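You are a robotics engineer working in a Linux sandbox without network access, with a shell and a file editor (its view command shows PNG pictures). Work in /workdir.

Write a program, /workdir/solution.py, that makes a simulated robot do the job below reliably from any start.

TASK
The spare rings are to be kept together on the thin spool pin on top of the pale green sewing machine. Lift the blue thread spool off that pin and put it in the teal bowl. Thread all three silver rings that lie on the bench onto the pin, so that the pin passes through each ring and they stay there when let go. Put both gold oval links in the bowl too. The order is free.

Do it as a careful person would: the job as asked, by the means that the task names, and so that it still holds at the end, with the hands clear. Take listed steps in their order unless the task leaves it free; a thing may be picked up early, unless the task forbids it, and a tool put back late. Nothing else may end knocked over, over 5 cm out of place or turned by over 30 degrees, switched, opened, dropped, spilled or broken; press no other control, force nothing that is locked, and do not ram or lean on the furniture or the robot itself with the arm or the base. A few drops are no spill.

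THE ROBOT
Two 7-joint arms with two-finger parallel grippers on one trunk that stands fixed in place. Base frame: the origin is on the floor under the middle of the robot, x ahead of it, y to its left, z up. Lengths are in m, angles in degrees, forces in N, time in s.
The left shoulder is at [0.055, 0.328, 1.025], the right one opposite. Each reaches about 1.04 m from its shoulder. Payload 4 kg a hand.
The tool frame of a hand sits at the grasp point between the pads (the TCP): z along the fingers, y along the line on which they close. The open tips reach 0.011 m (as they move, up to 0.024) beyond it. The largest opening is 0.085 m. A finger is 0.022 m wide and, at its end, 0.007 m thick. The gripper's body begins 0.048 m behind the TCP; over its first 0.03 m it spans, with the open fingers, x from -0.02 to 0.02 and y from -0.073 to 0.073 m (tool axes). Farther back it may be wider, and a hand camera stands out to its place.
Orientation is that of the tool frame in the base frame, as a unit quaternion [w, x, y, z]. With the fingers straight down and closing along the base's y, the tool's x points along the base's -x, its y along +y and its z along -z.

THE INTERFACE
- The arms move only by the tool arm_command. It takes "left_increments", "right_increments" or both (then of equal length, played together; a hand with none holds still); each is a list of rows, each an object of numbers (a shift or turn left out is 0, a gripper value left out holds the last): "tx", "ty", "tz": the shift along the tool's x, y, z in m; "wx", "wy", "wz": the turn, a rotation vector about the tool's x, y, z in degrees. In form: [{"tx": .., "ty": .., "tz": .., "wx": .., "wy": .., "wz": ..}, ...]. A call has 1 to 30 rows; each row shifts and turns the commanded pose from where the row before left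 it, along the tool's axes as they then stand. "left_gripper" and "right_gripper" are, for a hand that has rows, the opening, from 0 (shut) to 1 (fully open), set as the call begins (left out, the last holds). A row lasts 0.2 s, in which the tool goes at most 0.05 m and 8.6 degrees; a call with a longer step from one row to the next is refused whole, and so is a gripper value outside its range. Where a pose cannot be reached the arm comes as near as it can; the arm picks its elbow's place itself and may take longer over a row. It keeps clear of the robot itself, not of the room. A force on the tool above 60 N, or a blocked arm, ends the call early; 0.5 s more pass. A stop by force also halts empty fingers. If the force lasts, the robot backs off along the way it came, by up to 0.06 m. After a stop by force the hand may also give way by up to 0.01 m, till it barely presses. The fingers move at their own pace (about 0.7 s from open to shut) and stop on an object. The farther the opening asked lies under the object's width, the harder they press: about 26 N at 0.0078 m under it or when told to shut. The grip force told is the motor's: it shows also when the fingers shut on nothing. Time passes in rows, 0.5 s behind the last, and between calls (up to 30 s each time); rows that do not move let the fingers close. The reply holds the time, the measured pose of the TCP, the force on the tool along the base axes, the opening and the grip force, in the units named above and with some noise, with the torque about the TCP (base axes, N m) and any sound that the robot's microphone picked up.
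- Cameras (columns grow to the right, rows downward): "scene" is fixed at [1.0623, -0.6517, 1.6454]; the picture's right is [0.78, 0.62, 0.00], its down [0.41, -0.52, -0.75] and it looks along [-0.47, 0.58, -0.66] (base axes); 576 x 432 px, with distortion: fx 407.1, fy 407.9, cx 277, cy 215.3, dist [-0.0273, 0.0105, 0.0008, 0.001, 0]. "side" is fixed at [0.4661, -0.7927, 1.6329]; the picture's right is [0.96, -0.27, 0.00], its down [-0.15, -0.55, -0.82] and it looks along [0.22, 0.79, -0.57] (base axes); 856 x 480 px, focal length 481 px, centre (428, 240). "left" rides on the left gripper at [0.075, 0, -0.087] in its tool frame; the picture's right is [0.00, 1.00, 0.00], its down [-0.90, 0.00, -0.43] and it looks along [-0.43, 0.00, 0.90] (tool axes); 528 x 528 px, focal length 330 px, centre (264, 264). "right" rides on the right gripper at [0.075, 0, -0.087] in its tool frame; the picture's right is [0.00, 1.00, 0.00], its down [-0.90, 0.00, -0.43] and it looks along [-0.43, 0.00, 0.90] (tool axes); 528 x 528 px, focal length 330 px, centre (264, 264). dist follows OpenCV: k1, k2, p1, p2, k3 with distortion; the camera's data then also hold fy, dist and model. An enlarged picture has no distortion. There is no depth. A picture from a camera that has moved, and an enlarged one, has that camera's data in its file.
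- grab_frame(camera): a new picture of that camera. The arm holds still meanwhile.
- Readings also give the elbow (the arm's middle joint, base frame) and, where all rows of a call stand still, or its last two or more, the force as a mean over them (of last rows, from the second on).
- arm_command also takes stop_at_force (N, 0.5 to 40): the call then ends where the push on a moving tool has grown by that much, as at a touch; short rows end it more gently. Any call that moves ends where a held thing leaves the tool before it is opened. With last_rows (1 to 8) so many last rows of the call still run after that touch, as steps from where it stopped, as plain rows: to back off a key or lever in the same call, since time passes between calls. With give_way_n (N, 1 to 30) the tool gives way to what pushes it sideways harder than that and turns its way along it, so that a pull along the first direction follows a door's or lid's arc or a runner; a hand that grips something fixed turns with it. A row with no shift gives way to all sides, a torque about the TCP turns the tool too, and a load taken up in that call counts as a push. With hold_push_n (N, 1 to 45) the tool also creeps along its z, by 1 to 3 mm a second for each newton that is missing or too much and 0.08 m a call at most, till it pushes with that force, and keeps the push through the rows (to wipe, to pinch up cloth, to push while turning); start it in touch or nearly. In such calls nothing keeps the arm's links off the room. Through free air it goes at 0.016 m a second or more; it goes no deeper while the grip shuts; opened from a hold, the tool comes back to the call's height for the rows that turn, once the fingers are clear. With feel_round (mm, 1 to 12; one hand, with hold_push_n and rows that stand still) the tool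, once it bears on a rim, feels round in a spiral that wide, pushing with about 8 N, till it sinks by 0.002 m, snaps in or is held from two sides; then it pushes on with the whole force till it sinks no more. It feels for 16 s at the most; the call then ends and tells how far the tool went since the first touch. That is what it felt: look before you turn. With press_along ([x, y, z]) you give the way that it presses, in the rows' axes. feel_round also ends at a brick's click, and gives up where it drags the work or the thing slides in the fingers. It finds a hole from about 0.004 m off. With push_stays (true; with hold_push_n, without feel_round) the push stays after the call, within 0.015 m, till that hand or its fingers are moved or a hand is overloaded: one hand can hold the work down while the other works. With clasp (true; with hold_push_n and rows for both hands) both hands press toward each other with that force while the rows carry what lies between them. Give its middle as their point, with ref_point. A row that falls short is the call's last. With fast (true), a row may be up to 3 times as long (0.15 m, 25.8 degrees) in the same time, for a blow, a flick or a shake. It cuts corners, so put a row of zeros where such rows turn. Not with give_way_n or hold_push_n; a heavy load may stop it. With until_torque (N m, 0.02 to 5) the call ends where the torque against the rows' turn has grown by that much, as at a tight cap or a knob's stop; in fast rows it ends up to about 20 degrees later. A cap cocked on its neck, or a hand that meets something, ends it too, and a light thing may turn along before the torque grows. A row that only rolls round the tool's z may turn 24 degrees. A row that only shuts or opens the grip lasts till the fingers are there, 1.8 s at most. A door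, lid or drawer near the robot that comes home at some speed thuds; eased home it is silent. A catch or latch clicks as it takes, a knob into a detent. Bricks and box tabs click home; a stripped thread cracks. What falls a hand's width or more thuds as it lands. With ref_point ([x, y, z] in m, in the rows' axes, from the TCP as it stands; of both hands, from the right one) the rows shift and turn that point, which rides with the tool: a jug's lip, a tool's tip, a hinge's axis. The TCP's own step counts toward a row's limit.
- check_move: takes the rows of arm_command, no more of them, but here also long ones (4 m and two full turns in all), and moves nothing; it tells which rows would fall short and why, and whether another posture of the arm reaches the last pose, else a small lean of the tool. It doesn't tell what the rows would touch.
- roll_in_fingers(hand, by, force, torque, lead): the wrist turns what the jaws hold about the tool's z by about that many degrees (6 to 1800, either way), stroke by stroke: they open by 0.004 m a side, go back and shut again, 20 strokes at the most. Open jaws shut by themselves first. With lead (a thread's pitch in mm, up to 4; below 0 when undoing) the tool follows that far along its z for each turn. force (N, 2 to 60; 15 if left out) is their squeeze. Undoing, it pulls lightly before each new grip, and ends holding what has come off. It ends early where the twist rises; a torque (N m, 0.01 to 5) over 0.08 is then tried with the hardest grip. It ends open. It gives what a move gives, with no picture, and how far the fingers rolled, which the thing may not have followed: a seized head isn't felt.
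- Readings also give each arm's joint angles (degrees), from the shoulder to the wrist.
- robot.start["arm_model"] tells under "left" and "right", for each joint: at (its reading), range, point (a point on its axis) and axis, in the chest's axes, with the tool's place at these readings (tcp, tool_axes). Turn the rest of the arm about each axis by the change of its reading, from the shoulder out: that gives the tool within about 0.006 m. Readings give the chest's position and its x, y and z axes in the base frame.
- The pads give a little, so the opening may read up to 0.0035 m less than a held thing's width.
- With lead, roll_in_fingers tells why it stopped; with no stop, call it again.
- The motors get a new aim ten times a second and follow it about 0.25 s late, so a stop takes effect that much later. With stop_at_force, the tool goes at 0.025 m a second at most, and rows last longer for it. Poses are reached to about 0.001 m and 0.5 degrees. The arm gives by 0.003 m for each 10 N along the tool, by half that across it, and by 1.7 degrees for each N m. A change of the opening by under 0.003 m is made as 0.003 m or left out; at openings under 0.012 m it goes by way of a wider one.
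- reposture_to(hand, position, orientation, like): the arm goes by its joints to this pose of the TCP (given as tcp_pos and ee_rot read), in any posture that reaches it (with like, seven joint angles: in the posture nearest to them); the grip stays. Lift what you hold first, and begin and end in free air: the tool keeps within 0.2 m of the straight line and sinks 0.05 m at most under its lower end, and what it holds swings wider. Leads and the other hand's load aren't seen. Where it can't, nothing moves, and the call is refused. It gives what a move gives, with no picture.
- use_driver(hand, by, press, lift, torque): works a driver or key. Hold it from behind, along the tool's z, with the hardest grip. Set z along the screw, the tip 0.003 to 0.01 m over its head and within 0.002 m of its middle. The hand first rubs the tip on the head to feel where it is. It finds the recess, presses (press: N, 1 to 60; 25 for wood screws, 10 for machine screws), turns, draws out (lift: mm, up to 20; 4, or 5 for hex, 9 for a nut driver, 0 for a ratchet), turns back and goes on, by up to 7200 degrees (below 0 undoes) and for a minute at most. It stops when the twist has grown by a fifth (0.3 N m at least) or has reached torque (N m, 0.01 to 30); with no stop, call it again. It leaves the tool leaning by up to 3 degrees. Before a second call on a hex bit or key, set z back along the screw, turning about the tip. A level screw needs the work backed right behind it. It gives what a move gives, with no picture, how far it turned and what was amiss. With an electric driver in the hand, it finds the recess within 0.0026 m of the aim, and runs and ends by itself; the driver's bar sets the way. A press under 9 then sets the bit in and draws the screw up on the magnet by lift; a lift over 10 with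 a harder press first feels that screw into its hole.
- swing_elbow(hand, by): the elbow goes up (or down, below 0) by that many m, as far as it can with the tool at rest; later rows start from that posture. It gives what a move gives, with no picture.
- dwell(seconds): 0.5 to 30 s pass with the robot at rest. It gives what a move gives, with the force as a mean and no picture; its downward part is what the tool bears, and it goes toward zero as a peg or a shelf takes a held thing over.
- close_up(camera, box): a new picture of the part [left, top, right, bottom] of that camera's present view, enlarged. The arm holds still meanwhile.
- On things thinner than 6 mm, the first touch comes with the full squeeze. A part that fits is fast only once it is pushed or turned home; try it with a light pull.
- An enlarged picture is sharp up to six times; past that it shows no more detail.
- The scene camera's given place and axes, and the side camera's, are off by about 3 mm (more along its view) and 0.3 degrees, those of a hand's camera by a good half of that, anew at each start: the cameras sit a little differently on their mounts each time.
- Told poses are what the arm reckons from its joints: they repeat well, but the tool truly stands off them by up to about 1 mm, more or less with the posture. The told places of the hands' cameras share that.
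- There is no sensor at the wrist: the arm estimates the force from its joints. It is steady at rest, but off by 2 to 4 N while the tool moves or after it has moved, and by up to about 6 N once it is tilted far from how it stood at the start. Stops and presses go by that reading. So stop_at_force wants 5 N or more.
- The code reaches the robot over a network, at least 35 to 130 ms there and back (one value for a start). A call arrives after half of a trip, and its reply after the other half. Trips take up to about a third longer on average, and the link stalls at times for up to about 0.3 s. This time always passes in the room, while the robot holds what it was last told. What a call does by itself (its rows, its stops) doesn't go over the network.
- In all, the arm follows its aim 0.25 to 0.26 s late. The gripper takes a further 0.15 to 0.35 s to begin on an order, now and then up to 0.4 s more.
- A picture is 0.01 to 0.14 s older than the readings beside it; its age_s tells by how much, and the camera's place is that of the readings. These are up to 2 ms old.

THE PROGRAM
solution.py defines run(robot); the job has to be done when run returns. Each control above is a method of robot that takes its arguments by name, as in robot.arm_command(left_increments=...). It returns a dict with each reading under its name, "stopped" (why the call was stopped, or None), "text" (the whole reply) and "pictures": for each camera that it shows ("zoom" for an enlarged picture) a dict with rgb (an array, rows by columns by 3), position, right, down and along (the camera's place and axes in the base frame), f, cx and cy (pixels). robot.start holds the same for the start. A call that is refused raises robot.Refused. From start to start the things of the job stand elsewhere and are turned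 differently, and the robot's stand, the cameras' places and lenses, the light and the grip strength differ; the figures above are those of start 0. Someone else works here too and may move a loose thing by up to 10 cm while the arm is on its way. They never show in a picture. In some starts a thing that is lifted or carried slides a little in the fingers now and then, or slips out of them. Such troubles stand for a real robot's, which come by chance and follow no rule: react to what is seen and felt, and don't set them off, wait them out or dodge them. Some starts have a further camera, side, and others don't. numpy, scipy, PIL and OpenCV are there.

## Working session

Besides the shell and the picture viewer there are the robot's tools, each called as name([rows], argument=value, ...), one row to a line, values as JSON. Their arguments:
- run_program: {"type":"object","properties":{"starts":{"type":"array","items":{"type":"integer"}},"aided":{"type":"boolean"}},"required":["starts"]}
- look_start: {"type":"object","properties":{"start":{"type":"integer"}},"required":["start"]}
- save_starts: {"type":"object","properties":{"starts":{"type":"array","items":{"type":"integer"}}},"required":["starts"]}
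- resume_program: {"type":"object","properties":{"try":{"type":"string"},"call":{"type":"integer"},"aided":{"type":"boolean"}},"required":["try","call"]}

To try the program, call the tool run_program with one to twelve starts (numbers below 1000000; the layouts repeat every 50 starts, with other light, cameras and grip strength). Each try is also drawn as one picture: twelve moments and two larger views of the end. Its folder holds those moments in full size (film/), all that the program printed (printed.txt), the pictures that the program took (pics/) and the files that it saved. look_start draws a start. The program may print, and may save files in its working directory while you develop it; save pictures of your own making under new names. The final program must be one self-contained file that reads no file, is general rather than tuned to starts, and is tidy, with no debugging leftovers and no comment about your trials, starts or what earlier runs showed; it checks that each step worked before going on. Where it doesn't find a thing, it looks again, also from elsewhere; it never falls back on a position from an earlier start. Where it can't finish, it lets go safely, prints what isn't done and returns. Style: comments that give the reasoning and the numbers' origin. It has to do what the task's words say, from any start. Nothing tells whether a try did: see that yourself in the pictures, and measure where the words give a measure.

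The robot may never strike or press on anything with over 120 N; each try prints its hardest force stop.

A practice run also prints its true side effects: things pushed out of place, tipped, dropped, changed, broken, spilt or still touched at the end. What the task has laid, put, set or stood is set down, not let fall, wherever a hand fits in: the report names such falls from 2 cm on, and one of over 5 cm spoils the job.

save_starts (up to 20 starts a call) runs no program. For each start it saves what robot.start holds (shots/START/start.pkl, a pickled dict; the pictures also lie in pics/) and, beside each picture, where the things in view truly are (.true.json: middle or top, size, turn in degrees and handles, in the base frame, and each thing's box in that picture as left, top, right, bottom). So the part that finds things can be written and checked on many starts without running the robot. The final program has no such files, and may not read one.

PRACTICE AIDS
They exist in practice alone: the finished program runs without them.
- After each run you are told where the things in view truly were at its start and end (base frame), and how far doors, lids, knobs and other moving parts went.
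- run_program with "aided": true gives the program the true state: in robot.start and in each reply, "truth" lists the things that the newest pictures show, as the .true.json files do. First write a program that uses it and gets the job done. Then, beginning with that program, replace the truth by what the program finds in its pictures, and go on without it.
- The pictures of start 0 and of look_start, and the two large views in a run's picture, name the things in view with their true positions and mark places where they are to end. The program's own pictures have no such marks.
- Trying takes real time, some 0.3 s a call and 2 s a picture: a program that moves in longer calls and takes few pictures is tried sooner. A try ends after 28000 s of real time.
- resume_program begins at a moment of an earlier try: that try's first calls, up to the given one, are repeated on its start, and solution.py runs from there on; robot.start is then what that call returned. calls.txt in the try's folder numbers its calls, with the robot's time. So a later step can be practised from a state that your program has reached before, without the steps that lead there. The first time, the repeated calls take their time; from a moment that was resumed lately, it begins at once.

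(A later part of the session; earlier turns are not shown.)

```bash
cd /workdir/dev; cat p3_plan.py
```

```text
# ---------------------------------------------------------------------------
# Choosing grasps and releases. Candidates are scored by a cost without unit:
# about 1 for each thing that is a little awkward, infinite for what cannot be.
# ---------------------------------------------------------------------------
SPOOL_LIFT = PIN_TOP_Z - TOP_Z + 0.012
SQUEEZE = 0.010   # asked under a thing's width: the full force, yet emptied jaws do not shut on the pin
LET_GO = 0.010    # the jaws open by this much to release


@dataclass
class Grasp:
    arm: Arm
    pose: np.ndarray    # with the jaws shut on the thing
    width: float        # of the thing between them
    opening: float      # of the jaws on the way there
    cost: float
    drag_to: np.ndarray = None   # where the hand draws the thing, if it is not to be lifted


def look_pose(poses):
    """Where the hand stops for a close look before a grasp: the thing shows just
    above the finger tips, and these are still higher than the bowl's rim."""
    return shifted(backed(poses, 0.07), 0.035 * UP)


def crowding(room):
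    """A cost that grows as the free room falls under 15 mm."""
    return np.where(room < 0.002, np.inf, 4 * np.clip(1 - room / 0.015, 0, 1) ** 2)


def effort(arm, *pose_sets):
    """A cost for the hardest of the poses."""
    strain = np.max([arm.strain(poses) for poses in pose_sets], axis=0)
    return np.where(strain > 0.9, np.inf, strain ** 2)


def dislike(site, thing, azimuth):
    """A cost for coming at a thing once more from a side that did not work."""
    return sum(2 * np.exp(-(wrap(azimuth - tried, 180) / 25) ** 2) for tried in site.tried(thing))


def threading_poses(site, arm, ring, pose):
    """For a ring that is taken in this pose: the poses over the pin and down on the
    stack, and the cost, for the best lean of the hand. The pin is too far away to
    be reached from above, so the hand leans about as it did when it took the ring."""
    centre, bore = to_tool(pose, np.array([ring.centre, pose[:3] + UP]))
    azimuth, tilt = grid(arm.facing(site.pin) + np.arange(-30, 31, 10), np.arange(10, 76, 2))
    slant = np.arccos(np.abs(tool_axes(azimuth, tilt) @ bore)[:, 2].clip(0, 1))
    half = (RING_WIRE + RING_R * np.sin(slant))[:, None]
    over = pose_for(site.pin + UP * (PIN_TOP_Z + 0.005 + half), azimuth, tilt, centre)
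    down = pose_for(site.pin + UP * (TOP_Z + 2 * RING_WIRE * site.done["ring"] + half), azimuth, tilt, centre)
    hand = hand_balls(0.055)
    cost = (effort(arm, over, down) + (np.degrees(slant) / 25) ** 2 + ((azimuth - arm.facing(site.pin)) / 40) ** 2
            + crowding(site.clearance(down, hand[hand[:, 2] < -0.015], pin=False)) / 2)
    best = np.argmin(cost)
    return over[best], down[best], cost[best]


def bowl_release(site, arm, load, gap):
    """The pose in which the hand lets go of this load in the bowl, and the cost. The
    knuckles are as wide as the bowl, so the more the hand leans, the less deep it gets."""
    tilt, ahead = grid(np.arange(0, 51, 5), (-0.006, 0, 0.006, 0.012))
    height = np.arange(0.060, 0.004, -0.002)
    poses = pose_for(ahead[:, None] * heading(0.0) + height[:, None, None] * UP, 0 * tilt, tilt, load[:, :3].mean(0))

    def room(balls):
        return (bowl_distance(to_base(poses, balls[:, :3]), np.zeros(3)) - balls[:, 3]).min(-1)
    # 5 mm for the hand, as the bowl is 3 mm out of round and is seen to 2 mm.
    depth = np.cumprod((room(hand_balls(gap)) > 0.005) & (room(load) > 0), axis=0).sum(0) - 1
    lean, azimuth = grid(np.flatnonzero(depth >= 0), arm.facing(site.bowl) + np.arange(-90, 91, 15))
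    lean = lean.astype(int)
    reach, _, z, _, tilt = poses[depth[lean], lean].T
    poses = np.column_stack([site.bowl + heading(azimuth) * reach[:, None] + UP * z[:, None], azimuth, tilt])
    cost = (effort(arm, poses, backed(poses, 0.09))
            + crowding(site.clearance(poses, hand_balls(gap), floor=BENCH_Z, bowl=False))
            + ((height[depth[lean]] - BOWL_FLOOR) / 0.02) ** 2 + (tilt / 40) ** 2
            + ((azimuth - arm.facing(site.bowl)) / 90) ** 2)
    best = np.argmin(cost)
    return poses[best], cost[best]


def held_balls(thing, pose):
    balls = thing.balls()
    return np.column_stack([to_tool(pose, balls[:, :3]), balls[:, 3]])


def grasp_pose(thing, azimuth, tilt, width):
    """The poses that shut the jaws to this width on a thing."""
    if thing.kind == "spool":   # a little above its middle, so that the tips clear what it rests on
        return pose_for(thing.centre + 0.005 * UP, azimuth, tilt, (0, 0, 0.010))
    # Upright fingers only catch the upper slope of a thin wire and squeeze it out.
    # Leaning, with the corners of the tips on the surface, they get at its widest part.
    corner = thing.centre - thing.half_height * UP + 0.0015 * heading(azimuth)
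    return pose_for(corner, azimuth, tilt, (-0.011, 0, tip_reach(width)))


def obstacles(site, thing):
    """The other things; but not a rosette on which this one lies."""
    return [other for other in site.things if other is not thing
            and (other.kind != "rosette" or apart(other.centre, thing.centre) > 0.06)]


def approach_room(site, thing, poses, gap):
    """The free room round the hand on its way down to a thing."""
    balls, others = hand_balls(gap), obstacles(site, thing) if gap > 0 else ()
    if site.in_bowl(thing):   # the tips are to touch its floor
        balls = balls[balls[:, 2] < tip_reach(gap) - 0.015]
    return np.min([site.clearance(poses + share * (look_pose(poses) - poses), balls, floor=thing.floor, avoid=others)
                   for share in (0, 0.15, 0.5, 1)], axis=0)


def grasps_of_lying(site, arm, thing):
    """Grasps on a thing that lies or stands on a surface, the best first."""
    facing = arm.facing(thing.centre)
    # A link is held from 30 degrees of tilt on, the thicker ring also with less. A spool is
    # to end lying in the bowl, where the hand is upright. Past 64 the hand's body touches down.
    least, best = {"link": (32, 44), "ring": (20, 44), "spool": (0, 48 if thing.upright else 15)}[thing.kind]
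    tilts = np.arange(0 if site.in_bowl(thing) else least, 65, 4)
    if thing.upright:   # round from above
        ways = [(thing.width, facing + np.arange(-130, 131, 10), np.zeros(27))]
    else:   # across its length, where it settles in the jaws by itself
        half_turn, skew = grid((0, 180), np.arange(-20, 21, 5))
        along = bearing(thing.axis) + half_turn + skew
        ways = [(thing.width, along, (skew / 12) ** 2)]
        if thing.kind == "spool":   # or by its flat ends
            ways.append((SPOOL_H, along + 90, 1 + (skew / 8) ** 2))
    grasps = []
    for width, azimuths, costs in ways:
        azimuth, tilt = grid(facing + wrap(azimuths - facing), tilts)
        poses = grasp_pose(thing, azimuth, tilt, width)
        cost = (np.repeat(costs, len(tilts)) + effort(arm, poses, look_pose(poses))
                + ((tilt - best) / 15) ** 2 + ((azimuth - facing) / 100) ** 2 + dislike(site, thing, azimuth))
        poses, cost = poses[np.isfinite(cost)], cost[np.isfinite(cost)]
        for spare, extra in ((0.016, 0), (0.009, 1)):   # 8 mm a side, in a tight place 4.5
            total = cost + extra + crowding(approach_room(site, thing, poses, width + spare))
            grasps += [Grasp(arm, pose, width, width + spare, c) for pose, c in zip(poses, total) if np.isfinite(c)]
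    return sorted(grasps, key=lambda grasp: grasp.cost)


def grasps_on_pin(site, arm, thing):
    """The same for what is on the pin, and has to come straight up by the pin's length."""
    facing = arm.facing(thing.centre)
    azimuth, tilt = grid(facing + np.arange(-30, 31, 10), np.arange(20, 81, 2))
    poses, opening = grasp_pose(thing, azimuth, tilt, thing.width), thing.width + 0.024
    hand = hand_balls(opening)
    cost = (effort(arm, poses, shifted(poses, SPOOL_LIFT * UP)) + (tilt / 70) ** 2 + ((azimuth - facing) / 40) ** 2
            + crowding(site.clearance(poses, hand[hand[:, 2] < -0.015], pin=False)) / 2 + dislike(site, thing, azimuth))
    return [Grasp(arm, poses[i], thing.width, opening, cost[i]) for i in np.argsort(cost) if np.isfinite(cost[i])]


def choose_grasp(site, arms, thing):
    """The best grasp of any of the arms, counting what it takes to put the thing away."""
    best = None
    for arm in arms:
        tilts = set()   # the tilt settles how the thing sits in the hand, so each is followed up once
        for grasp in (grasps_on_pin if site.on_pin(thing) else grasps_of_lying)(site, arm, thing):
            if best and grasp.cost >= best.cost:
                break
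            if grasp.pose[4] in tilts:
                continue
            tilts.add(grasp.pose[4])
            if thing.kind == "ring":
                grasp.cost += threading_poses(site, arm, thing, grasp.pose)[-1]
            elif not site.in_bowl(thing):
                grasp.cost += bowl_release(site, arm, held_balls(thing, grasp.pose), grasp.width + LET_GO)[-1]
            if grasp.cost < (best.cost if best else np.inf):
                best = grasp
    return best


def choose_drag(site, arms, thing):
    """For a ring or link that is too hemmed in to be lifted: the shut fingers, which
    need less room, reach into its hole and draw it out into the open."""
    options = []
    for arm in arms:
        azimuth, tilt = grid(arm.facing(thing.centre) + np.arange(-120, 121, 15), (16, 24, 32, 44))
        poses = grasp_pose(thing, azimuth, tilt, 0)
        cost = (effort(arm, poses, look_pose(poses)) + crowding(approach_room(site, thing, poses, 0))
                + ((azimuth - arm.facing(thing.centre)) / 100) ** 2 + dislike(site, thing, azimuth))
        if thing.kind == "link":   # the two tips side by side fit best along its length
            cost += np.cos(np.radians(azimuth - bearing(thing.axis))) ** 2
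        options.append(Grasp(arm, poses[np.argmin(cost)], 0, 0, cost.min()))
    drag = min(options, key=lambda option: option.cost)
    direction, distance = grid(np.arange(0, 360, 15), (0.05, 0.08, 0.11, 0.14))
    shift = distance[:, None] * heading(direction)
    way = drag.pose + np.linspace(0, 1, 9)[:, None, None] * np.pad(shift, ((0, 0), (0, 2)))
    balls = np.vstack([hand_balls(0), held_balls(thing, drag.pose)])
    room = site.clearance(way, balls, floor=thing.floor, avoid=obstacles(site, thing))
    beyond = thing.centre + shift + 0.025 * heading(direction)   # it is not to go over an edge
    free = ((room.min(0) >= min(room[0, 0], 0.006) - 0.001) & (site.inside_bench(thing.centre + shift) > 0.04)
            & (np.abs(site.floor_under(beyond) - thing.floor) < 0.001))
    # The farther it ends from everything, up to a hand's width, the more ways there are to lift it.
    space = site.clearance(pose_for(thing.centre + shift + 0.03 * UP, 0, 0), np.zeros((1, 4)), floor=thing.floor)
    cost = np.where(free, effort(drag.arm, *way) + distance / 0.1 + np.clip(0.09 - space, 0, 1) / 0.012, np.inf)
    drag.drag_to = way[-1, np.argmin(cost)]
    return drag if np.isfinite(drag.cost + cost.min()) else None


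def resting_pose(site, arm):
    """The pose that lays the arm's load on a clear spot of the bench, leaning as for a grasp."""
    spots = site.spots()
    spots = spots[spots[:, 2] < BED_Z]
    poses = pose_for(spots, arm.facing(spots), 44, arm.load[:, :3].mean(0))
    balls = arm.balls()
    poses = shifted(poses, (BENCH_Z - (to_base(poses[0], balls[:, :3])[:, 2] - balls[:, 3]).min()) * UP)
    room = np.minimum(site.clearance(poses, balls, floor=BENCH_Z, avoid=site.things), site.inside_bench(spots) / 2)
    return poses[np.argmin(effort(arm, poses, look_pose(poses)) + crowding(room / 4) + apart(spots, arm.aim[:3]))]
```

```bash
cd /workdir/dev; cat p6_job.py
```

```text
# ---------------------------------------------------------------------------
# The job
# ---------------------------------------------------------------------------
class Job:
    def __init__(self, robot):
        self.arms = left, right = Arm(robot, "left"), Arm(robot, "right")
        left.partner, right.partner = right, left
        self.scout = Scout(robot, self.arms)
        self.pin_cleared = False

    @property
    def site(self):
        return self.scout.site

    def work(self):
        self.scout.find_site()
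        for _ in range(2):   # the second round takes up what the first left, or the inspection found
            for kind in WANTED:
                if kind != "ring" or (self.pin_cleared and not any(map(self.site.on_pin, self.site.things))):
                    self.clear_away(kind)
            self.inspect()
            if self.site.done == WANTED:
                return

    def clear_away(self, kind):
        """Put away the things of one kind, as far as they can be found and held."""
        site, place, sought = self.site, None, False
        for _ in range(8 + 4 * WANTED[kind]):
            try:
                self.free_hands()
                if site.bowl is None:
                    self.scout.seek_bowl()
                if self.unaccounted(kind) and not sought:
                    self.search(kind, place)
                sought = True
                things = [thing for thing in site.things if thing.kind == kind and len(site.tried(thing)) < 6]
                if site.done[kind] == WANTED[kind] or not things:
                    return
                self.put_away(min(things, key=lambda thing: (thing.score < SURE, len(site.tried(thing)), -thing.score)))
            except Setback as setback:
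                print(f"{kind}: {setback}")
                place, sought = getattr(setback, "place", place), False

    def unaccounted(self, kind):
        """Whether some thing of this kind is neither in its place nor clearly seen elsewhere."""
        seen = sum(thing.kind == kind and thing.score >= SURE for thing in self.site.things)
        return self.site.done[kind] + seen < WANTED[kind]

    def search(self, kind, place):
        """Look for a missing thing, outwards from the place where it was lost, if there is one."""
        scout, site = self.scout, self.site
        tour = scout.tour(scout.before_machine(), 0.4, 8) if place is None else scout.tour(place, 0.1, 10)
        for count, view in enumerate(tour, 1):
            scout.take_in(view, FLOORS, {"ring", "link", kind})
            # In the bowl or on the pin it hides among its like, so that comes after the surroundings.
            if count == 3 and place is not None and self.unaccounted(kind):
                if apart(place, site.bowl) < BOWL_R + 0.03 and place[2] > BENCH_Z + 0.005:
                    self.look_into_bowl(kind)
                elif kind == "ring" and apart(place, site.pin) < 0.05:
                    self.count_rings()
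            if not self.unaccounted(kind):
                return

    def look_into_bowl(self, kind):
        """Note a thing that fell into the bowl, so that it is taken up again and set down by hand."""
        site, tips = self.site, np.array([[0, 0, 0.03, 0.004]])
        arm, pose, cost = min(((arm, *bowl_release(site, arm, tips, 0.04)) for arm in self.arms), key=lambda x: x[2])
        if np.isfinite(cost):
            arm.travel(site, backed(pose, 0.085), gap=0.04)
            view = self.scout.picture(arm)
            thing = self.scout.see_bowl(view) and self.scout.in_bowl(view, kind)
            if thing:
                thing.score = SURE
                site.note(thing)

    def count_rings(self):
        """Feel how high the stack on the pin is, with a finger on either side of the pin."""
        site = self.site
        lowest = Thing("ring", site.pin + (TOP_Z + RING_WIRE) * UP, UP)
        grasps = [grasp for arm in self.arms for grasp in grasps_on_pin(site, arm, lowest)[:1]]
        if grasps:
            grasp = min(grasps, key=lambda grasp: grasp.cost)
            arm, above = grasp.arm, shifted(grasp.pose, 0.03 * UP)
            arm.travel(site, look_pose(above), gap=2 * RING_R - 0.007)   # the 7 mm fingers over the wire
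            arm.way_out = [above, look_pose(above)]
            arm.move(above, step=0.015)
            height = arm.feel(grasp.pose)
            arm.back_out()
            site.done["ring"] = int(np.clip(round(height / (2 * RING_WIRE)), site.done["ring"], WANTED["ring"]))

    def put_away(self, thing):
        site = self.site
        grasp = choose_grasp(site, self.arms, thing)
        if thing.kind != "spool" and not site.in_bowl(thing) and (grasp is None or grasp.cost > 4.5):
            grasp = choose_drag(site, self.arms, thing) or grasp
        if grasp is None:
            site.tries += 3 * [(thing.centre, 0.0)]   # it gets one more chance when the others are out of the way
            raise Setback("no hand can get at it")
        thing = self.close_in(thing, grasp)
        if grasp.drag_to is not None:
            self.drag(thing, grasp)
            return
        self.lift(thing, grasp)
        if thing.kind == "ring":
            self.onto_pin(grasp.arm, thing, grasp.pose)
        else:
            self.let_go_in_bowl(grasp.arm, thing, grasp.pose if site.in_bowl(thing) else self.over_bowl(grasp.arm))
        site.done[thing.kind] += 1

    def close_in(self, thing, grasp):
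        """Bring the fingers down to the thing. It is looked at twice on the way, as someone
        may move it; gives it as last seen."""
        arm = grasp.arm
        arm.travel(self.site, look_pose(grasp.pose), gap=max(grasp.opening, 0.03))   # shut fingers would hide it
        thing = self.correct(thing, grasp)
        if grasp.opening < 0.03:
            arm.set_gap(grasp.opening)
        # The second look is from as near as the fingers can still move sideways.
        share = 0.45 if thing.kind == "spool" else 0.15
        arm.way_out = [look_pose(grasp.pose)]
        arm.move(grasp.pose + share * (look_pose(grasp.pose) - grasp.pose), step=0.02)
        arm.sync()
        if grasp.drag_to is None:
            thing = self.correct(thing, grasp)
        self.site.tries.append((thing.centre, grasp.pose[3]))
        # The tips are to bear on the surface: 1.5 mm into it is about 5 N.
        arm.feel(shifted(grasp.pose, -0.0015 * UP), force=12)
        return thing

    def correct(self, thing, grasp):
        """Fit the grasp to what the camera shows now, and give the thing as seen."""
        site, seen = self.site, self.scout.sight(grasp.arm, thing)
        if seen is None:
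            site.tries.append((thing.centre, grasp.pose[3]))
            raise Lost("it is not where it was seen", thing.centre)
        turn = 0 if seen.upright else wrap(bearing(seen.axis) - bearing(thing.axis), 180)
        if apart(seen.centre, thing.centre) > 0.01 or abs(turn) > 15 or seen.upright != thing.upright:
            raise Setback("it lies otherwise than was thought")
        grasp.pose = grasp_pose(seen, grasp.pose[3] + turn, grasp.pose[4], grasp.width)
        if not site.on_pin(seen) and approach_room(site, seen, grasp.pose, grasp.opening) < -0.001:
            raise Setback("something is in the hand's way")
        return seen

    def drag(self, thing, drag):
        site, arm = self.site, drag.arm
        site.forget(thing)
        arm.way_out = [look_pose(drag.drag_to)]
        arm.move(shifted(drag.drag_to, -0.0005 * UP), step=0.008)
        arm.move(shifted(drag.drag_to, 0.012 * UP), step=0.012)
        arm.back_out()
        arm.set_gap(0.04)
        thing.centre = thing.centre + (drag.drag_to - drag.pose)[:3]
        if not self.scout.sight(arm, thing):
            raise Lost("it did not follow the fingers", thing.centre)

    def lift(self, thing, grasp):
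        site, arm, pose = self.site, grasp.arm, grasp.pose
        gap = arm.set_gap(grasp.width - SQUEEZE)
        site.forget(thing)
        if abs(gap - grasp.width) > 0.004:   # the pads give 3.5 mm at most
            arm.set_gap(grasp.opening)
            raise Lost(f"the jaws shut to {gap * 1000:.0f} mm and missed it", thing.centre)
        arm.load = held_balls(thing, pose)
        if site.on_pin(thing):
            arm.sync()   # the pin has drawn the hand to its line
            arm.way_out = [shifted(arm.aim, SPOOL_LIFT * UP)]
            arm.move(*arm.way_out, step=0.008)
            self.pin_cleared = True
        else:
            arm.move(shifted(pose, (0.015 if site.in_bowl(thing) else 0.03) * UP), step=0.015)
        arm.way_out = []

    def carry(self, arm, goal, shun_bowl=True):
        """A thing that slips is to stay on the bench, and rolls the farther the higher it falls
        from. So the way keeps low and away from the edges, and off the bowl unless it ends there."""
        def risk(poses):
            points, height = poses[:, :3], poses[:, 2] - BENCH_Z
            edge = np.clip(1 - self.site.inside_bench(points) / (0.05 + 0.5 * height), 0, 2)
            return edge + height / 0.5 + shun_bowl * (apart(points, self.site.bowl) < BOWL_R + 0.04)
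        arm.travel(self.site, goal, shun=risk)

    def over_bowl(self, arm):
        """Carry the load over the bowl, and see that this is still there. Gives the pose to let go in."""
        site = self.site
        for _ in range(4):
            bowl = site.bowl
            pose, cost = bowl_release(site, arm, arm.load, arm.gap + LET_GO)
            if not np.isfinite(cost):
                raise Setback("the hand does not get into the bowl")
            self.carry(arm, backed(pose, 0.085), shun_bowl=False)
            if not self.scout.see_bowl(self.scout.picture(arm)):
                self.scout.seek_bowl()
            elif apart(site.bowl, bowl) < 0.012:
                pose = shifted(pose, site.bowl - bowl)
                arm.way_out = [backed(pose, 0.085)]
                arm.move(backed(pose, 0.085), backed(pose, 0.03), step=0.015)
                return pose
        raise Setback("the bowl is not where it was seen")

    def let_go_in_bowl(self, arm, thing, pose):
        arm.way_out = [backed(pose, 0.085)]
        if arm.feel(pose) > 0.02:   # more than the links, and a spool on them, would account for
            raise Setback("the hand meets something before it is down in the bowl")
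        place = arm.load_place()
        arm.set_gap(arm.gap + LET_GO)
        arm.back_out()
        view = self.scout.picture(arm)
        if not (self.scout.see_bowl(view) and apart(place, self.site.bowl) < 0.03
                and self.scout.in_bowl(view, thing.kind)):
            raise Lost("it does not show in the bowl", place)

    def onto_pin(self, arm, ring, pose):
        site = self.site
        over, down, _ = threading_poses(site, arm, ring, pose)
        # It passes just over the pin's tip, so this last stretch is level and slow.
        before = shifted(over, 0.004 * UP - 0.045 * heading(over[3]))
        self.carry(arm, before)
        arm.way_out = [over, before]
        arm.move(over, step=0.015)
        arm.feel(shifted(down, -0.001 * UP))
        place = arm.load_place()
        if place[2] > PIN_TOP_Z - 0.01:
            raise Setback("it does not pass over the pin")
        arm.set_gap(arm.gap + 0.014)
        clear = shifted(arm.aim, 0.006 * UP)
        arm.way_out = [clear, shifted(backed(clear, 0.06), 0.03 * UP)]
        arm.back_out()
        top = TOP_Z + 2 * RING_WIRE * site.done["ring"]
        if not any(map(site.on_pin, find(self.scout.picture(arm), "ring", site.pin + top * UP, 0.02))):
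            raise Lost("it does not show round the pin", place)

    def free_hands(self):
        """Back out of any tight place, lay down what is still held, and unwind the joints."""
        for arm in self.arms:
            arm.back_out()
            if arm.load is not None:
                pose = resting_pose(self.site, arm)
                try:
                    self.carry(arm, shifted(pose, 0.03 * UP))
                except Stuck:   # then straight down, on whatever is there
                    pose = shifted(arm.aim, (pose - arm.aim)[2] * UP)
                arm.feel(shifted(pose, -0.002 * UP))
                place, arm.way_out = arm.load_place(), [look_pose(arm.aim)]
                arm.set_gap(arm.gap + LET_GO)
                raise Lost("it had to be laid down on the way", place)
            if arm.wound():
                arm.park(self.site)

    def inspect(self):
        """Look over the bench and the machine afresh: what lies loose there is not in its place."""
        scout, site = self.scout, self.site
        self.settle(self.free_hands)
        site.things, site.tries = [thing for thing in site.things if thing.kind in ("rosette", "spool")], []
        for view in scout.tour(scout.before_machine(), 0.25, 3):
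            scout.take_in(view, FLOORS)
        for kind in WANTED:
            loose = sum(thing.kind == kind and thing.score >= SURE for thing in site.things)
            site.done[kind] = max(0, min(site.done[kind], WANTED[kind] - loose))

    def settle(self, step):
        """Do a step that has to be got through, also if it takes a few attempts."""
        for _ in range(4):
            try:
                return step()
            except Setback as setback:
                print(setback)

    def leave(self):
        """Take the hands clear, and say how far the job got."""
        if self.site is not None:
            self.settle(self.free_hands)
            for arm in self.arms:
                self.settle(lambda: arm.park(self.site))
        done = dict.fromkeys(WANTED, 0) if self.site is None else self.site.done
        undone = [f"{WANTED[kind] - done[kind]} {kind}(s) not {'on the pin' if kind == 'ring' else 'in the bowl'}"
                  for kind in WANTED if done[kind] < WANTED[kind]]
        print("Not done: " + "; ".join(undone) if undone else "Done: spool and links in the bowl, rings on the pin.")


def run(robot):
    job = Job(robot)
    try:
        job.work()
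    except Setback as setback:
        print(setback)
    job.leave()
```

```bash
cd /workdir/dev; cat p5_scout.py; cat x_log.py; cat sum.py; cat mk.sh
```

```text
# ---------------------------------------------------------------------------
# Looking about
# ---------------------------------------------------------------------------
class Scout:
    """Takes the hands' cameras where they are needed, and notes in the site what they show."""

    def __init__(self, robot, arms):
        self.robot, self.arms, self.site = robot, arms, None
        self.mounts = {arm: (View(robot.start["pictures"][arm.hand], on_hand=True), arm.aim) for arm in arms}

    def picture(self, arm):
        return View(self.robot.grab_frame(camera=arm.hand)["pictures"][arm.hand], on_hand=True)

    def find_site(self):
        """Find the machine roughly with the fixed cameras, then from close by, and the things before it."""
        fixed = {name: picture for name, picture in self.robot.start["pictures"].items()
                 if name not in ("left", "right")}
        views = [View(picture) for picture in fixed.values()]
        site, score = find_machine(views)
        for arm in self.arms:
            arm.move(shifted(arm.aim, (arm.parking - arm.aim)[2] * UP))
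            arm.take_posture()
        if score < 0.55:   # other green furniture scores up to 0.5, so look again, also from the hands
            views = [View(self.robot.grab_frame(camera=name)["pictures"][name]) for name in fixed]
            for arm, azimuth in itertools.product(self.arms, (-25, 25)):
                arm.move(pose_for(arm.shoulder + 0.55 * heading(azimuth) + 0.22 * UP, azimuth, 42))
                views.append(self.picture(arm))
                arm.move(arm.parking)
            site, score = find_machine(views)
        if score < 0.4:
            raise Setback("the sewing machine is not to be seen")
        self.site = site
        close = list(self.tour(self.before_machine(), 0.25, 3))
        site, score = find_machine(close, site)
        if score < 0.6:
            site, score = find_machine(views + close)
        if score < 0.5:
            raise Setback("what looked like the sewing machine is not one from close by")
        self.site = site
        for view in close:
            self.take_in(view)
        site.note(Thing("spool", site.pin + (TOP_Z + SPOOL_H / 2) * UP, UP))   # as the task says; seen before the grasp

    def before_machine(self):
        """Over the middle of the open bench between the robot and the machine."""
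        return self.site.base([-0.18, 0, PIN_TOP_Z])

    def clearness(self, view, points):
        """From 0 to 1, how well the view shows a small thing at each point. At 0.4 m
        a link's wire is three pixels wide; at 0.75 m, or at a low angle, it blurs away."""
        sight = view.origin - points
        distance = np.linalg.norm(sight, axis=-1)
        plain = (sight[:, 2] > 0.5 * distance) & view.shows(points, margin=30) & ~self.site.hides(view.origin, points)
        return np.clip((0.75 - distance) / 0.35, 0, 1) * plain

    def outlooks(self, arm):
        """Easy poses in the open from which the arm's camera can look at the bench."""
        site = self.site
        u, v, z, turn, tilt = grid(np.arange(-0.45, 0, 0.1), np.arange(-0.55, 0.5, 0.1), (0.98, 1.08, 1.18),
                                   (-40, 0, 40), (15, 30, 45))
        points = site.base(np.column_stack([u, v, z]))
        poses = pose_for(points, arm.facing(points) + turn, tilt)
        poses = poses[(arm.strain(poses) < 0.5) & ((site.inside_bench(points) > 0.08) | (arm.load is None))]
        return poses[site.clearance(poses, arm.balls(FULL_GAP)) > 0.05]

    def tour(self, place, spread, count):
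        """Up to count pictures, each from where it shows most of what is still unseen round
        place and not above it. A hand that holds something is the one that looks."""
        spots = self.site.spots()
        interest = (spots[:, 2] < place[2] + 0.01) / (1 + (apart(spots, place) / spread) ** 2) ** 2
        arms = [arm for arm in self.arms if arm.load is not None] or self.arms
        outlooks = [(arm, pose) for arm in arms for pose in self.outlooks(arm)]
        shown = np.array([self.clearness(self.mounts[arm][0].carried(self.mounts[arm][1], pose), spots)
                          for arm, pose in outlooks])
        for _ in range(count if outlooks else 0):
            ways = np.array([np.linalg.norm((pose - arm.aim)[:3]) for arm, pose in outlooks])
            best = np.argmax(shown @ interest / (1 + 0.3 * ways))
            arm, pose = outlooks[best]
            try:
                arm.travel(self.site, pose, gap=FULL_GAP if arm.load is None else None)
            except Stuck:
                pass
            else:
                interest *= 1 - 0.9 * shown[best]
                yield self.picture(arm)
            shown[best] = 0

    def see_bowl(self, view):
        """Note where the view shows the bowl. Says whether it does."""
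        middle = view.point_at(view.middle * [1, 0.75], BENCH_Z + BOWL_H)
        rims = find_loops(view, "bowl", middle, min(0.45, 1.3 * np.linalg.norm(middle - view.origin)),
                          lambda point: self.site.inside_bench(point) > 0, 0.55)
        if rims:
            self.site.bowl = rims[0].centre - BOWL_H * UP
        return bool(rims)

    def seek_bowl(self):
        last = self.site.bowl
        tour = self.tour(self.before_machine(), 0.25, 6) if last is None else self.tour(last, 0.1, 6)
        if not any(self.see_bowl(view) for view in tour):
            raise Setback("the bowl is not to be seen")

    def take_in(self, view, floors=(BENCH_Z,), kinds=("ring", "link")):
        """Note the bowl, and the things of these kinds that lie loose on these surfaces."""
        site = self.site
        self.see_bowl(view)
        spots = site.spots()
        spots = spots[self.clearness(view, spots) > 0]

        def loose(points, kind, floor):
            free = (site.floor_under(points) == floor) & ~site.hides(view.origin, points)
            if kind == "ring" and floor == TOP_Z:   # seen at a slant, a high stack seems to lie beside the pin
                free &= apart(points, site.pin) > 0.014 + 0.007 * site.done["ring"]
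            for other in site.things:   # a rosette has a ring in its middle and is blue round that
                if other.kind == "rosette" != kind:
                    free &= apart(points, other.centre) > (0.05 if kind == "spool" else 0.03)
            return free

        for floor in floors:
            shown = spots[np.abs(spots[:, 2] - floor) < 0.01, :2]
            if len(shown):
                foot, half = np.append((shown.min(0) + shown.max(0)) / 2, floor), np.ptp(shown, axis=0) / 2 + 0.05
                for kind in ("rosette", *kinds) if floor == BENCH_Z else kinds:
                    for thing in find(view, kind, foot, half, lambda points: loose(points, kind, floor)):
                        site.note(thing)

    def in_bowl(self, view, kind):
        """The spool or a link as the view shows it in the bowl, or None. The spool rests on the
        links, often at a slant, and then agrees less well; but nothing else in there is blue."""
        foot, least = (BOWL_FLOOR, 0.25) if kind == "spool" else (BOWL_FLOOR - 0.002, SEEN)
        return next(iter(find(view, kind, self.site.bowl + foot * UP, 0.025, least=least)), None)

    def sight(self, arm, thing):
        """The thing as the hand's camera shows it now, or None. It takes the place of what was noted."""
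        site, view = self.site, self.picture(arm)
        was_in_bowl = site.in_bowl(thing)
        self.take_in(view)
        site.forget(thing)
        if was_in_bowl:
            seen = self.in_bowl(view, thing.kind)
        else:
            seen = min(find(view, thing.kind, thing.centre - thing.half_height * UP, 0.025), default=None,
                       key=lambda found: apart(found.centre, thing.centre))
        if seen:
            seen.score = max(seen.score, thing.score)
            site.note(seen)
            if seen.kind == "spool" and site.on_pin(seen):   # its bore tells best where the pin is
                site.pin = seen.centre * [1, 1, 0]
        return seen


# ---- development only: log to a file
import json, traceback, time as _time
np.set_printoptions(precision=4, suppress=True, linewidth=190)
_L = open('log.txt', 'w')
_S = dict(truth=None, n=0, t=0, pics=[])
def LOG(*a): print('[%5.1f #%d]' % (_S['t'], _S['n']), *a, file=_L, flush=True)
class Proxy:
    def __init__(s, r): s.r, s.start, s.Refused = r, r.start, r.Refused
    def __getattr__(s, name):
        def call(**k):
            out = getattr(s.r, name)(**k); _S['n'] += 1; _S['t'] = out.get('time', _S['t'])
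            if name == 'grab_frame':
                _S['truth'] = out.get('truth')
                p = out['pictures'][k['camera']]
                _S['pics'].append(dict(tag=traceback.extract_stack()[-3].name, camera=k['camera'], zoom=False, position=list(map(float, p['position'])), truth=out.get('truth') or [], aim=None, gap=None))
                json.dump(_S['pics'], open('shots.json', 'w'), default=str)
            if out.get('stopped'): LOG('   stopped:', out['stopped'][:90])
            if 'thud' in out.get('text', ''): LOG('   THUD')
            return out
        return call
_NAMES = {'ring': 'harness ring', 'link': 'hook link', 'spool': 'thread spool'}
def _err(t):
    T = [np.array(x['centre']) for x in (_S['truth'] or []) if x['name'] == _NAMES.get(t.kind) and 'centre' in x]
    return '' if not T else 'err %s' % (min((t.centre - c for c in T), key=np.linalg.norm) * 1000).round(1)
def _th(t): return 'None' if not t else '%s %s %s %.2f' % (t.kind, t.centre.round(3), 'up' if t.upright else 'yaw %.0f' % bearing(t.axis), t.score)
def _st(arm): return '%s %s gap %.4f F %s q %s' % (arm.hand, arm.measured().round(3), arm.read('finger_gap'), arm.read('ft_force'), np.round(arm.read('joint angles')).astype(int))
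def _wrap(owner, name, after=None, before=None):
    f = owner[name] if isinstance(owner, dict) else getattr(owner, name)
    def g(*a, **k):
        if before: LOG(name, before(*a, **k))
        try: r = f(*a, **k)
        except Setback as e:
            if not getattr(e, 'logged', 0): e.logged = 1; LOG('!!', name, type(e).__name__, e, getattr(e, 'place', ''))
            raise
        if after: LOG(' ' + name, after(r, *a, **k))
        return r
    owner.__setitem__(name, g) if isinstance(owner, dict) else setattr(owner, name, g)
_G = globals()
_gr = lambda g, *a: 'None' if g is None else '%s %s open %.3f cost %.1f %s' % (g.arm.hand, g.pose.round(3), g.opening, g.cost, '' if g.drag_to is None else g.drag_to.round(3))
_wrap(_G, 'find_machine', lambda r, *a: (r[0] and (r[0].pin, round(r[0].yaw, 1)), round(r[1], 2)))
_wrap(_G, 'choose_grasp', _gr); _wrap(_G, 'choose_drag', _gr)
_wrap(Scout, 'picture', lambda r, s, arm: _st(arm))
_wrap(Scout, 'see_bowl', lambda r, s, v: (r, s.site.bowl))
_wrap(Scout, 'take_in', lambda r, s, *a: ' | '.join(_th(t) for t in s.site.things if t.kind != 'rosette'))
_wrap(Scout, 'sight', lambda r, *a: _th(r) + ' ' + (_err(r) if r else ''))
_wrap(Scout, 'in_bowl', lambda r, *a: _th(r) + ' ' + (_err(r) if r else ''))
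_wrap(Arm, 'feel', lambda r, arm, *a, **k: '%.4f %s' % (r, _st(arm)))
_wrap(Arm, 'set_gap', lambda r, arm, g: '%.4f -> %.4f' % (g, r))
_wrap(Arm, 'take_posture', lambda r, arm: _st(arm), lambda arm: _st(arm))
_wrap(Arm, 'route', lambda r, arm, site, *a: [list(site.local(p[:3]).round(2).tolist()) for p in r])
_wrap(Arm, 'move')
_wrap(Job, 'put_away', lambda r, j, t: j.site.done, lambda j, t: _th(t))
_wrap(Job, 'search', lambda r, j, *a: j.site.done, lambda j, *a: a)
_wrap(Job, 'inspect', lambda r, j: j.site.done, lambda j: '')
_wrap(Job, 'count_rings', lambda r, j: j.site.done)
for _n in ('correct', 'lift', 'free_hands', 'over_bowl', 'let_go_in_bowl', 'onto_pin', 'drag'): _wrap(Job, _n)
_run = run
def run(robot):
    _run(Proxy(robot))
import sys,re,glob,numpy as np
for r in sorted(sum((glob.glob('/workdir/runs/'+a) for a in sys.argv[1:]),[]),key=lambda r:(r.split('_')[0],int(r.split('start')[1]))):
    try: L=open(r+'/log.txt').read().split('\n')
    except OSError: print(r,'no log'); continue
    print('==',r.split('/')[-1],L[-2][:14],' '.join(re.sub(r'np.float64|array|[()]| +0\. *\]|  +',' ',l.split('find_machine')[1]).replace('  ',' ') for l in L if 'find_machine' in l))
    E=[np.array(l.split('err [')[1].rstrip('] ').split(),float) for l in L if ' sight ' in l and 'err [' in l]
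    Q=np.array([l.split('q [')[1].rstrip('] ').split() for l in L if 'q [' in l],float)
    sc=[float(re.search(r' (\d\.\d\d) ',l.split(']')[2]).group(1)) for l in L if ' sight ' in l and 'None' not in l]
    print('   err',np.round(np.max([np.hypot(*e[:2]) for e in E]),1) if E else '','min score',min(sc) if sc else '','q',np.abs(Q).max(0).astype(int),'drags',sum('choose_drag' in l for l in L),'postures',sum('] take_posture' in l for l in L)-2)
    for l in L:
        if '!!' in l or 'THUD' in l or 'count_rings' in l or '] search' in l: print('  ',l[:150])
#!/bin/bash
cd /workdir/dev; cat "$@" > ../solution.py; python3 -m py_compile ../solution.py
```

```bash
cd /workdir/dev; cat p4_see.py; ls /workdir /workdir/dev
```

```text
# ---------------------------------------------------------------------------
# Seeing. Each thing has a known shape and rests on a known surface, so it is found
# by trying places for it and scoring, up to 1, how well the picture agrees.
#
# Colours are logarithms, so that shade leaves them alone and a colour cast only
# shifts them: brightness, blue over yellow, and green over red. Measured:
#           wood    ring    link    machine   bowl's rim   thread
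#   blue   -0.54   -0.11   -0.84     0.00       0.13        0.55
#   green  -0.21   -0.03   -0.26     0.12       0.28        0.30
# ---------------------------------------------------------------------------
LIGHT, BLUE, GREEN = range(3)
# Half axes of a loop, and how far beside it the background is read.
LOOPS = {"ring": (RING_R, RING_R, 0.007), "link": (LINK_A, LINK_B, 0.0055), "bowl": (BOWL_R, BOWL_R, 0.009),
         "bore": (0.007, 0.007, 0.005), "rosette": (0.040, 0.040, 0.030)}
SEEN = 0.5    # the least score that is worth a closer look
SURE = 0.66   # grain, shadows and the rosettes' ribbons stay under this


class View:
    """A picture with its camera."""

    def __init__(self, picture, on_hand=False):
        self.on_hand = on_hand
        self.origin = np.array(picture["position"], float)
        self.axes = np.column_stack([picture[name] for name in ("right", "down", "along")])
        self.focal = np.array([picture["f"], picture.get("fy", picture["f"])])
        self.middle = np.array([picture["cx"], picture["cy"]]) - 0.5
        self.radial = picture.get("dist", (0, 0))[:2]   # the other terms stay under a pixel
        logs = np.log(cv2.GaussianBlur(np.asarray(picture["rgb"], np.float32), (0, 0), 0.6) + 10)
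        self.colour = np.dstack([logs.mean(2), logs[..., 2] - logs[..., :2].mean(2), logs[..., 1] - logs[..., 0]])

    def carried(self, start, end):
        """Where a hand's camera would look if the hand went from the pose start to end."""
        view = copy.copy(self)
        view.origin = to_base(end, to_tool(start, self.origin[None]))[0]
        view.axes = tool_axes(*end[3:]) @ tool_axes(*start[3:]).T @ self.axes
        return view

    def pixels(self, points):
        local = (points - self.origin) @ self.axes
        flat = local[..., :2] / np.maximum(local[..., 2:], 0.01)
        square = np.minimum((flat ** 2).sum(-1, keepdims=True), 2)
        return flat * (1 + self.radial[0] * square + self.radial[1] * square ** 2) * self.focal + self.middle

    def shows(self, points, margin=0):
        pixels = self.pixels(points)
        # A hand's own fingers fill its picture from 5 degrees under the middle on, but for a strip between them.
        across, down = np.moveaxis((pixels + [0, margin] - self.middle) / self.focal, -1, 0)
        fingers = (down > 0.09) & ((np.abs(across) > 0.1) | (down > 0.45)) & self.on_hand
        return ((pixels > margin) & (pixels + margin < self.colour.shape[1::-1])).all(-1) & ~fingers

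    def point_at(self, pixel, height):
        ray = self.axes @ [*((pixel - self.middle) / self.focal), 1]
        return self.origin + ray * (height - self.origin[2]) / min(ray[2], -0.01)

    def sample(self, points):
        """The colours at a table of points, channel by channel."""
        pixels = self.pixels(points).astype(np.float32)
        colours = cv2.remap(self.colour, pixels, None, cv2.INTER_LINEAR, borderMode=cv2.BORDER_REPLICATE)
        return np.ascontiguousarray(np.moveaxis(colours, -1, 0))


def level_grid(middle, half, pitch):
    """A table of points round middle, out to half along x and y."""
    x, y = (np.arange(-count, count + 1) * pitch for count in np.ceil(np.broadcast_to(half, 2) / pitch))
    return middle + np.stack(np.broadcast_arrays(x[:, None], y, 0), -1)


def peak_weights(scores, depth=0.02):
    """Weights for a mean over the top of a peak, which is steadier than its very best place."""
    weights = np.maximum(scores - scores.max() + depth, 0)
    return weights / weights.sum()


def eased(contrast, half):
    """From 0 towards 1 as a contrast grows; 0.5 at half."""
    contrast = np.maximum(contrast, 0)
    return contrast / (contrast + half)


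def loop_evidence(kind, inner, wire, outer):
    """How far a spot looks like a piece of the loop, from its colour and those on its two sides.
    Each contrast is measured by about half of what a blurred camera leaves of it."""
    if kind == "link":   # gold is yellower than anything that it can lie on
        return eased(np.minimum(inner[BLUE], outer[BLUE]) - wire[BLUE], 0.08)
    if kind == "bore":   # a standing spool's evenly wooden top, round the dark hole of 7 mm
        hole = wire[LIGHT] - inner[LIGHT] - 2 * np.abs(wire - outer).sum(0)
        return eased(hole, 0.2) * (outer[BLUE] < -0.25)
    if kind == "rosette":   # red or blue pleats round a white button
        return np.float32(((wire[BLUE] > 0.3) | (wire[GREEN] < -0.42)) & (np.hypot(*inner[BLUE:]) < 0.3))
    if kind == "bowl":   # teal against the white inside; the outer wall is teal too
        teal = np.minimum(wire[GREEN] - inner[GREEN], wire[GREEN] - outer[GREEN] + 0.15)
        return eased(teal, 0.06) * (inner[BLUE] > -0.3) * (inner[LIGHT] > 4.3)
    # A ring differs from what lies on both sides of it, and that is one and the same surface.
    ridge = np.tensordot(np.float32([0.15, 1, 4]), (wire - inner) * (wire - outer), 1)
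    step = np.hypot(*(inner - outer)[BLUE:])
    tint = np.hypot(*wire[BLUE:]) - np.maximum(np.hypot(*outer[BLUE:]), 0.2)   # and it is greyer than that
    return eased(np.sqrt(np.maximum(ridge, 0)) - 0.5 * step - np.maximum(tint, 0), 0.1)


def loop_scores(view, kind, middle, half, pitch, yaws):
    """The places round middle, and for each yaw the score of a level loop at each of them."""
    a, b, aside = LOOPS[kind]
    places = level_grid(middle, half, pitch)
    patch = view.sample(level_grid(middle, np.add(half, a + aside + 2 * pitch), pitch))
    if kind == "bowl":   # its rim is 3 mm wide and as much out of round
        patch[GREEN] = ndimage.maximum_filter(patch[GREEN], round(0.0045 / pitch))
    margin = (np.array(patch.shape[1:]) - places.shape[:2]) // 2

    def beside(offset):
        x, y = margin + np.round([offset.real / pitch, offset.imag / pitch]).astype(int)
        return patch[:, x:x + places.shape[0], y:y + places.shape[1]]

    turn = np.radians(np.arange(0, 360, 18))
    wire, normal = a * np.cos(turn) + 1j * b * np.sin(turn), np.exp(1j * np.arctan2(a * np.sin(turn), b * np.cos(turn)))
    return places, np.array([
        sum(loop_evidence(kind, *(beside((point + side * aside * out) * spin) for side in (-1, 0, 1)))
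            for point, out in zip(wire, normal)) / len(turn) for spin in np.exp(1j * np.radians(yaws))])


def find_loops(view, kind, middle, half, allowed=lambda points: True, least=SEEN):
    """Rings, links or bowls' rims at the height of middle and within half of it, the best first."""
    yaws = np.arange(0, 180, 15) if kind == "link" else np.zeros(1)
    places, scores = loop_scores(view, kind, middle, half, 0.0015, yaws)
    best = scores.max(0)
    peaks = np.argwhere((best == ndimage.maximum_filter(best, 13)) & (best > 0.8 * least) & view.shows(places))
    found = []
    for x, y in sorted(peaks, key=lambda peak: -best[tuple(peak)]):
        if not allowed(places[x, y]) or any(np.linalg.norm(places[x, y] - thing.centre) < 0.012 for thing in found):
            continue
        fine_yaws = yaws[scores[:, x, y].argmax()] + (np.arange(-12, 13, 3) if kind == "link" else np.zeros(1))
        near, fine = loop_scores(view, kind, places[x, y], 0.005, 0.0005, fine_yaws)
        weights = peak_weights(fine)
        axis = heading(weights.sum((1, 2)) @ fine_yaws) if kind == "link" else UP
        if fine.max() > least:
            found.append(Thing(kind, np.tensordot(weights.sum(0), near, 2), axis, fine.max()))
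    return sorted(found, key=lambda thing: -thing.score)


def spool_scores(view, centres, axis):
    """Scores for a spool with this axis: blue all over the near side of its thread, which
    is 29 mm thick and 37 mm long, not blue just beside that, and wood on its flanges."""
    sight = view.origin - centres
    side = np.cross(axis, sight)
    side /= np.linalg.norm(side, axis=-1, keepdims=True)
    front, end = np.cross(side, axis), np.sign(sight @ axis)[:, None] * axis

    def blueness(radius, angles, lengths):
        angle, length = grid(np.radians(angles), lengths)
        spots = np.column_stack([radius * np.cos(angle), radius * np.sin(angle), length])
        return view.sample(centres[:, None] + spots @ np.stack([front, side, end], 1))[BLUE]

    thread = np.tanh((blueness(0.0145, (-62, -35, 0, 35, 62), (-0.016, -0.008, 0, 0.007, 0.013)) - 0.1) / 0.15)
    beside = np.tanh((blueness(0.0175, (-90, 90), (-0.016, -0.008, 0, 0.008, 0.016)) - 0.1) / 0.15)
    flanges = np.hstack([blueness(SPOOL_R, (-40, 0, 40), (-0.021, 0.021)),
                         blueness(0.0135, np.arange(0, 360, 45), (SPOOL_H / 2,))])
    wood = np.tanh((-0.15 - flanges) / 0.15)
    return np.minimum(thread.mean(1), (thread.mean(1) - beside.mean(1) + wood.mean(1)) / 3)


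def find_spools(view, foot, half, allowed, least):
    """The best place for the spool, standing or lying on the surface on which foot is.
    From straight above, a standing one shows its bore and no blue."""
    bores = find_loops(view, "bore", foot + SPOOL_H * UP, half, allowed, SURE)
    found = [Thing("spool", bore.centre - SPOOL_H / 2 * UP, UP, bore.score) for bore in bores]
    for axis in [UP, *heading(np.arange(0.0, 180, 12))]:
        spool = Thing("spool", foot, axis, 0)
        places = level_grid(foot + spool.half_height * UP, half, 0.003)
        places = places[ndimage.maximum_filter(view.sample(places)[BLUE], 9) > 0.25]
        places = places[view.shows(places) & allowed(places)][:30000]
        if len(places):
            near = level_grid(places[spool_scores(view, places, axis).argmax()], 0.005, 0.0005).reshape(-1, 3)
            scores = spool_scores(view, near, axis)
            spool.centre, spool.score = peak_weights(scores) @ near, scores.max()
            found.append(spool)
    return sorted((spool for spool in found if spool.score > least), key=lambda spool: -spool.score)[:1]


def find(view, kind, foot, half, allowed=lambda points: True, least=SEEN):
    """Things of a kind that rest at the height of foot, within half of it."""
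    if kind == "spool":
        return find_spools(view, foot, half, allowed, least)
    return find_loops(view, kind, foot + Thing(kind, foot, UP).half_height * UP, half, allowed, least)


def find_machine(views, guess=None):
    """The site at which the machine's outline is pale green within and not green round
    about, and its score. A guess is refined; without one, each large green patch is tried."""
    corners = np.array([list(itertools.product(*box.reshape(3, 2))) for box in MACHINE])
    wider = corners + 0.04 * np.sign(corners - corners.mean(1, keepdims=True)) * [1, 1, 0.5]
    # From -1 for wood to 1. What is dark is the cabinet or a finger, and counts for nothing.
    greens = [np.clip((view.colour[..., GREEN] + 0.06) / 0.12, -1, 1.0 * (view.colour[..., LIGHT] > 4.6))
              for view in views]

    def site_at(place):   # place holds the bed's middle and the yaw, which hardly affect each other
        return Site(place[:2] - MACHINE[0, 2:4].mean() * heading(place[2] + 90)[:2], place[2])

    def score(place):
        site, sums, areas = site_at(place), np.zeros(2), np.full(2, 1000.0)   # a mere sliver is to score low
        for view, green in zip(views, greens):
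            zones = np.zeros(green.shape, np.uint8)
            for zone, boxes in enumerate((wider, corners), 1):
                for box in view.pixels(site.base(boxes)):
                    cv2.fillConvexPoly(zones, cv2.convexHull((16 * box).astype(np.int32)), zone, shift=4)
            for zone in (0, 1):
                values = green[zones == zone + 1]
                sums[zone], areas[zone] = sums[zone] + values.sum(), areas[zone] + len(values)
        return np.diff(sums / areas)[0] / 2

    def refined(place):
        for size in (1, 0.3):
            simplex = place + size * np.vstack([np.zeros(3), np.diag([0.02, 0.02, 6])])
            place = optimize.minimize(lambda place: -score(place), place, method="Nelder-Mead", options={
                "initial_simplex": simplex, "maxfev": 80}).x
        return place

    places = [np.array([*guess.base([0, MACHINE[0, 2:4].mean(), 0])[:2], guess.yaw])] if guess else []
    for view, green in zip(views, greens if guess is None else ()):
        _, _, stats, centres = cv2.connectedComponentsWithStats(np.uint8(cv2.blur(green, (9, 9)) > 0.7))
        for index in 1 + np.argsort(-stats[1:, cv2.CC_STAT_AREA])[:6]:
            point = view.point_at(centres[index], (BED_Z + TOP_Z) / 2)
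            if stats[index, cv2.CC_STAT_AREA] > 500 and np.hypot(*point[:2]) < 1.4:   # within reach,
                near = grid((-0.05, 0, 0.05), (-0.05, 0, 0.05), np.arange(-75, 76, 15))   # its front to the robot
                places.append(max(np.column_stack(near) + [*point[:2], bearing(point)], key=score))
    if not places:
        return None, 0
    place = max(map(refined, places), key=score)
    return site_at(place), score(place)
/workdir:
__pycache__
dev
pics
runs
shots
solution.py
start0
tab.py
tab2.py
tab3.py

/workdir/dev:
ds.py
kin.py
lib0.py
mk.sh
mkd.sh
mont.py
old
ov.py
p1_geom.py
p2_arm.py
p3_plan.py
p4_see.py
p4_truth.py
p5_scout.py
p6_job.py
sum.py
t_bowl.py
t_col.py
t_loop.py
t_mach.py
t_plan.py
t_slide.py
t_top.py
x_grasp.py
x_log.py
x_slip.py
```

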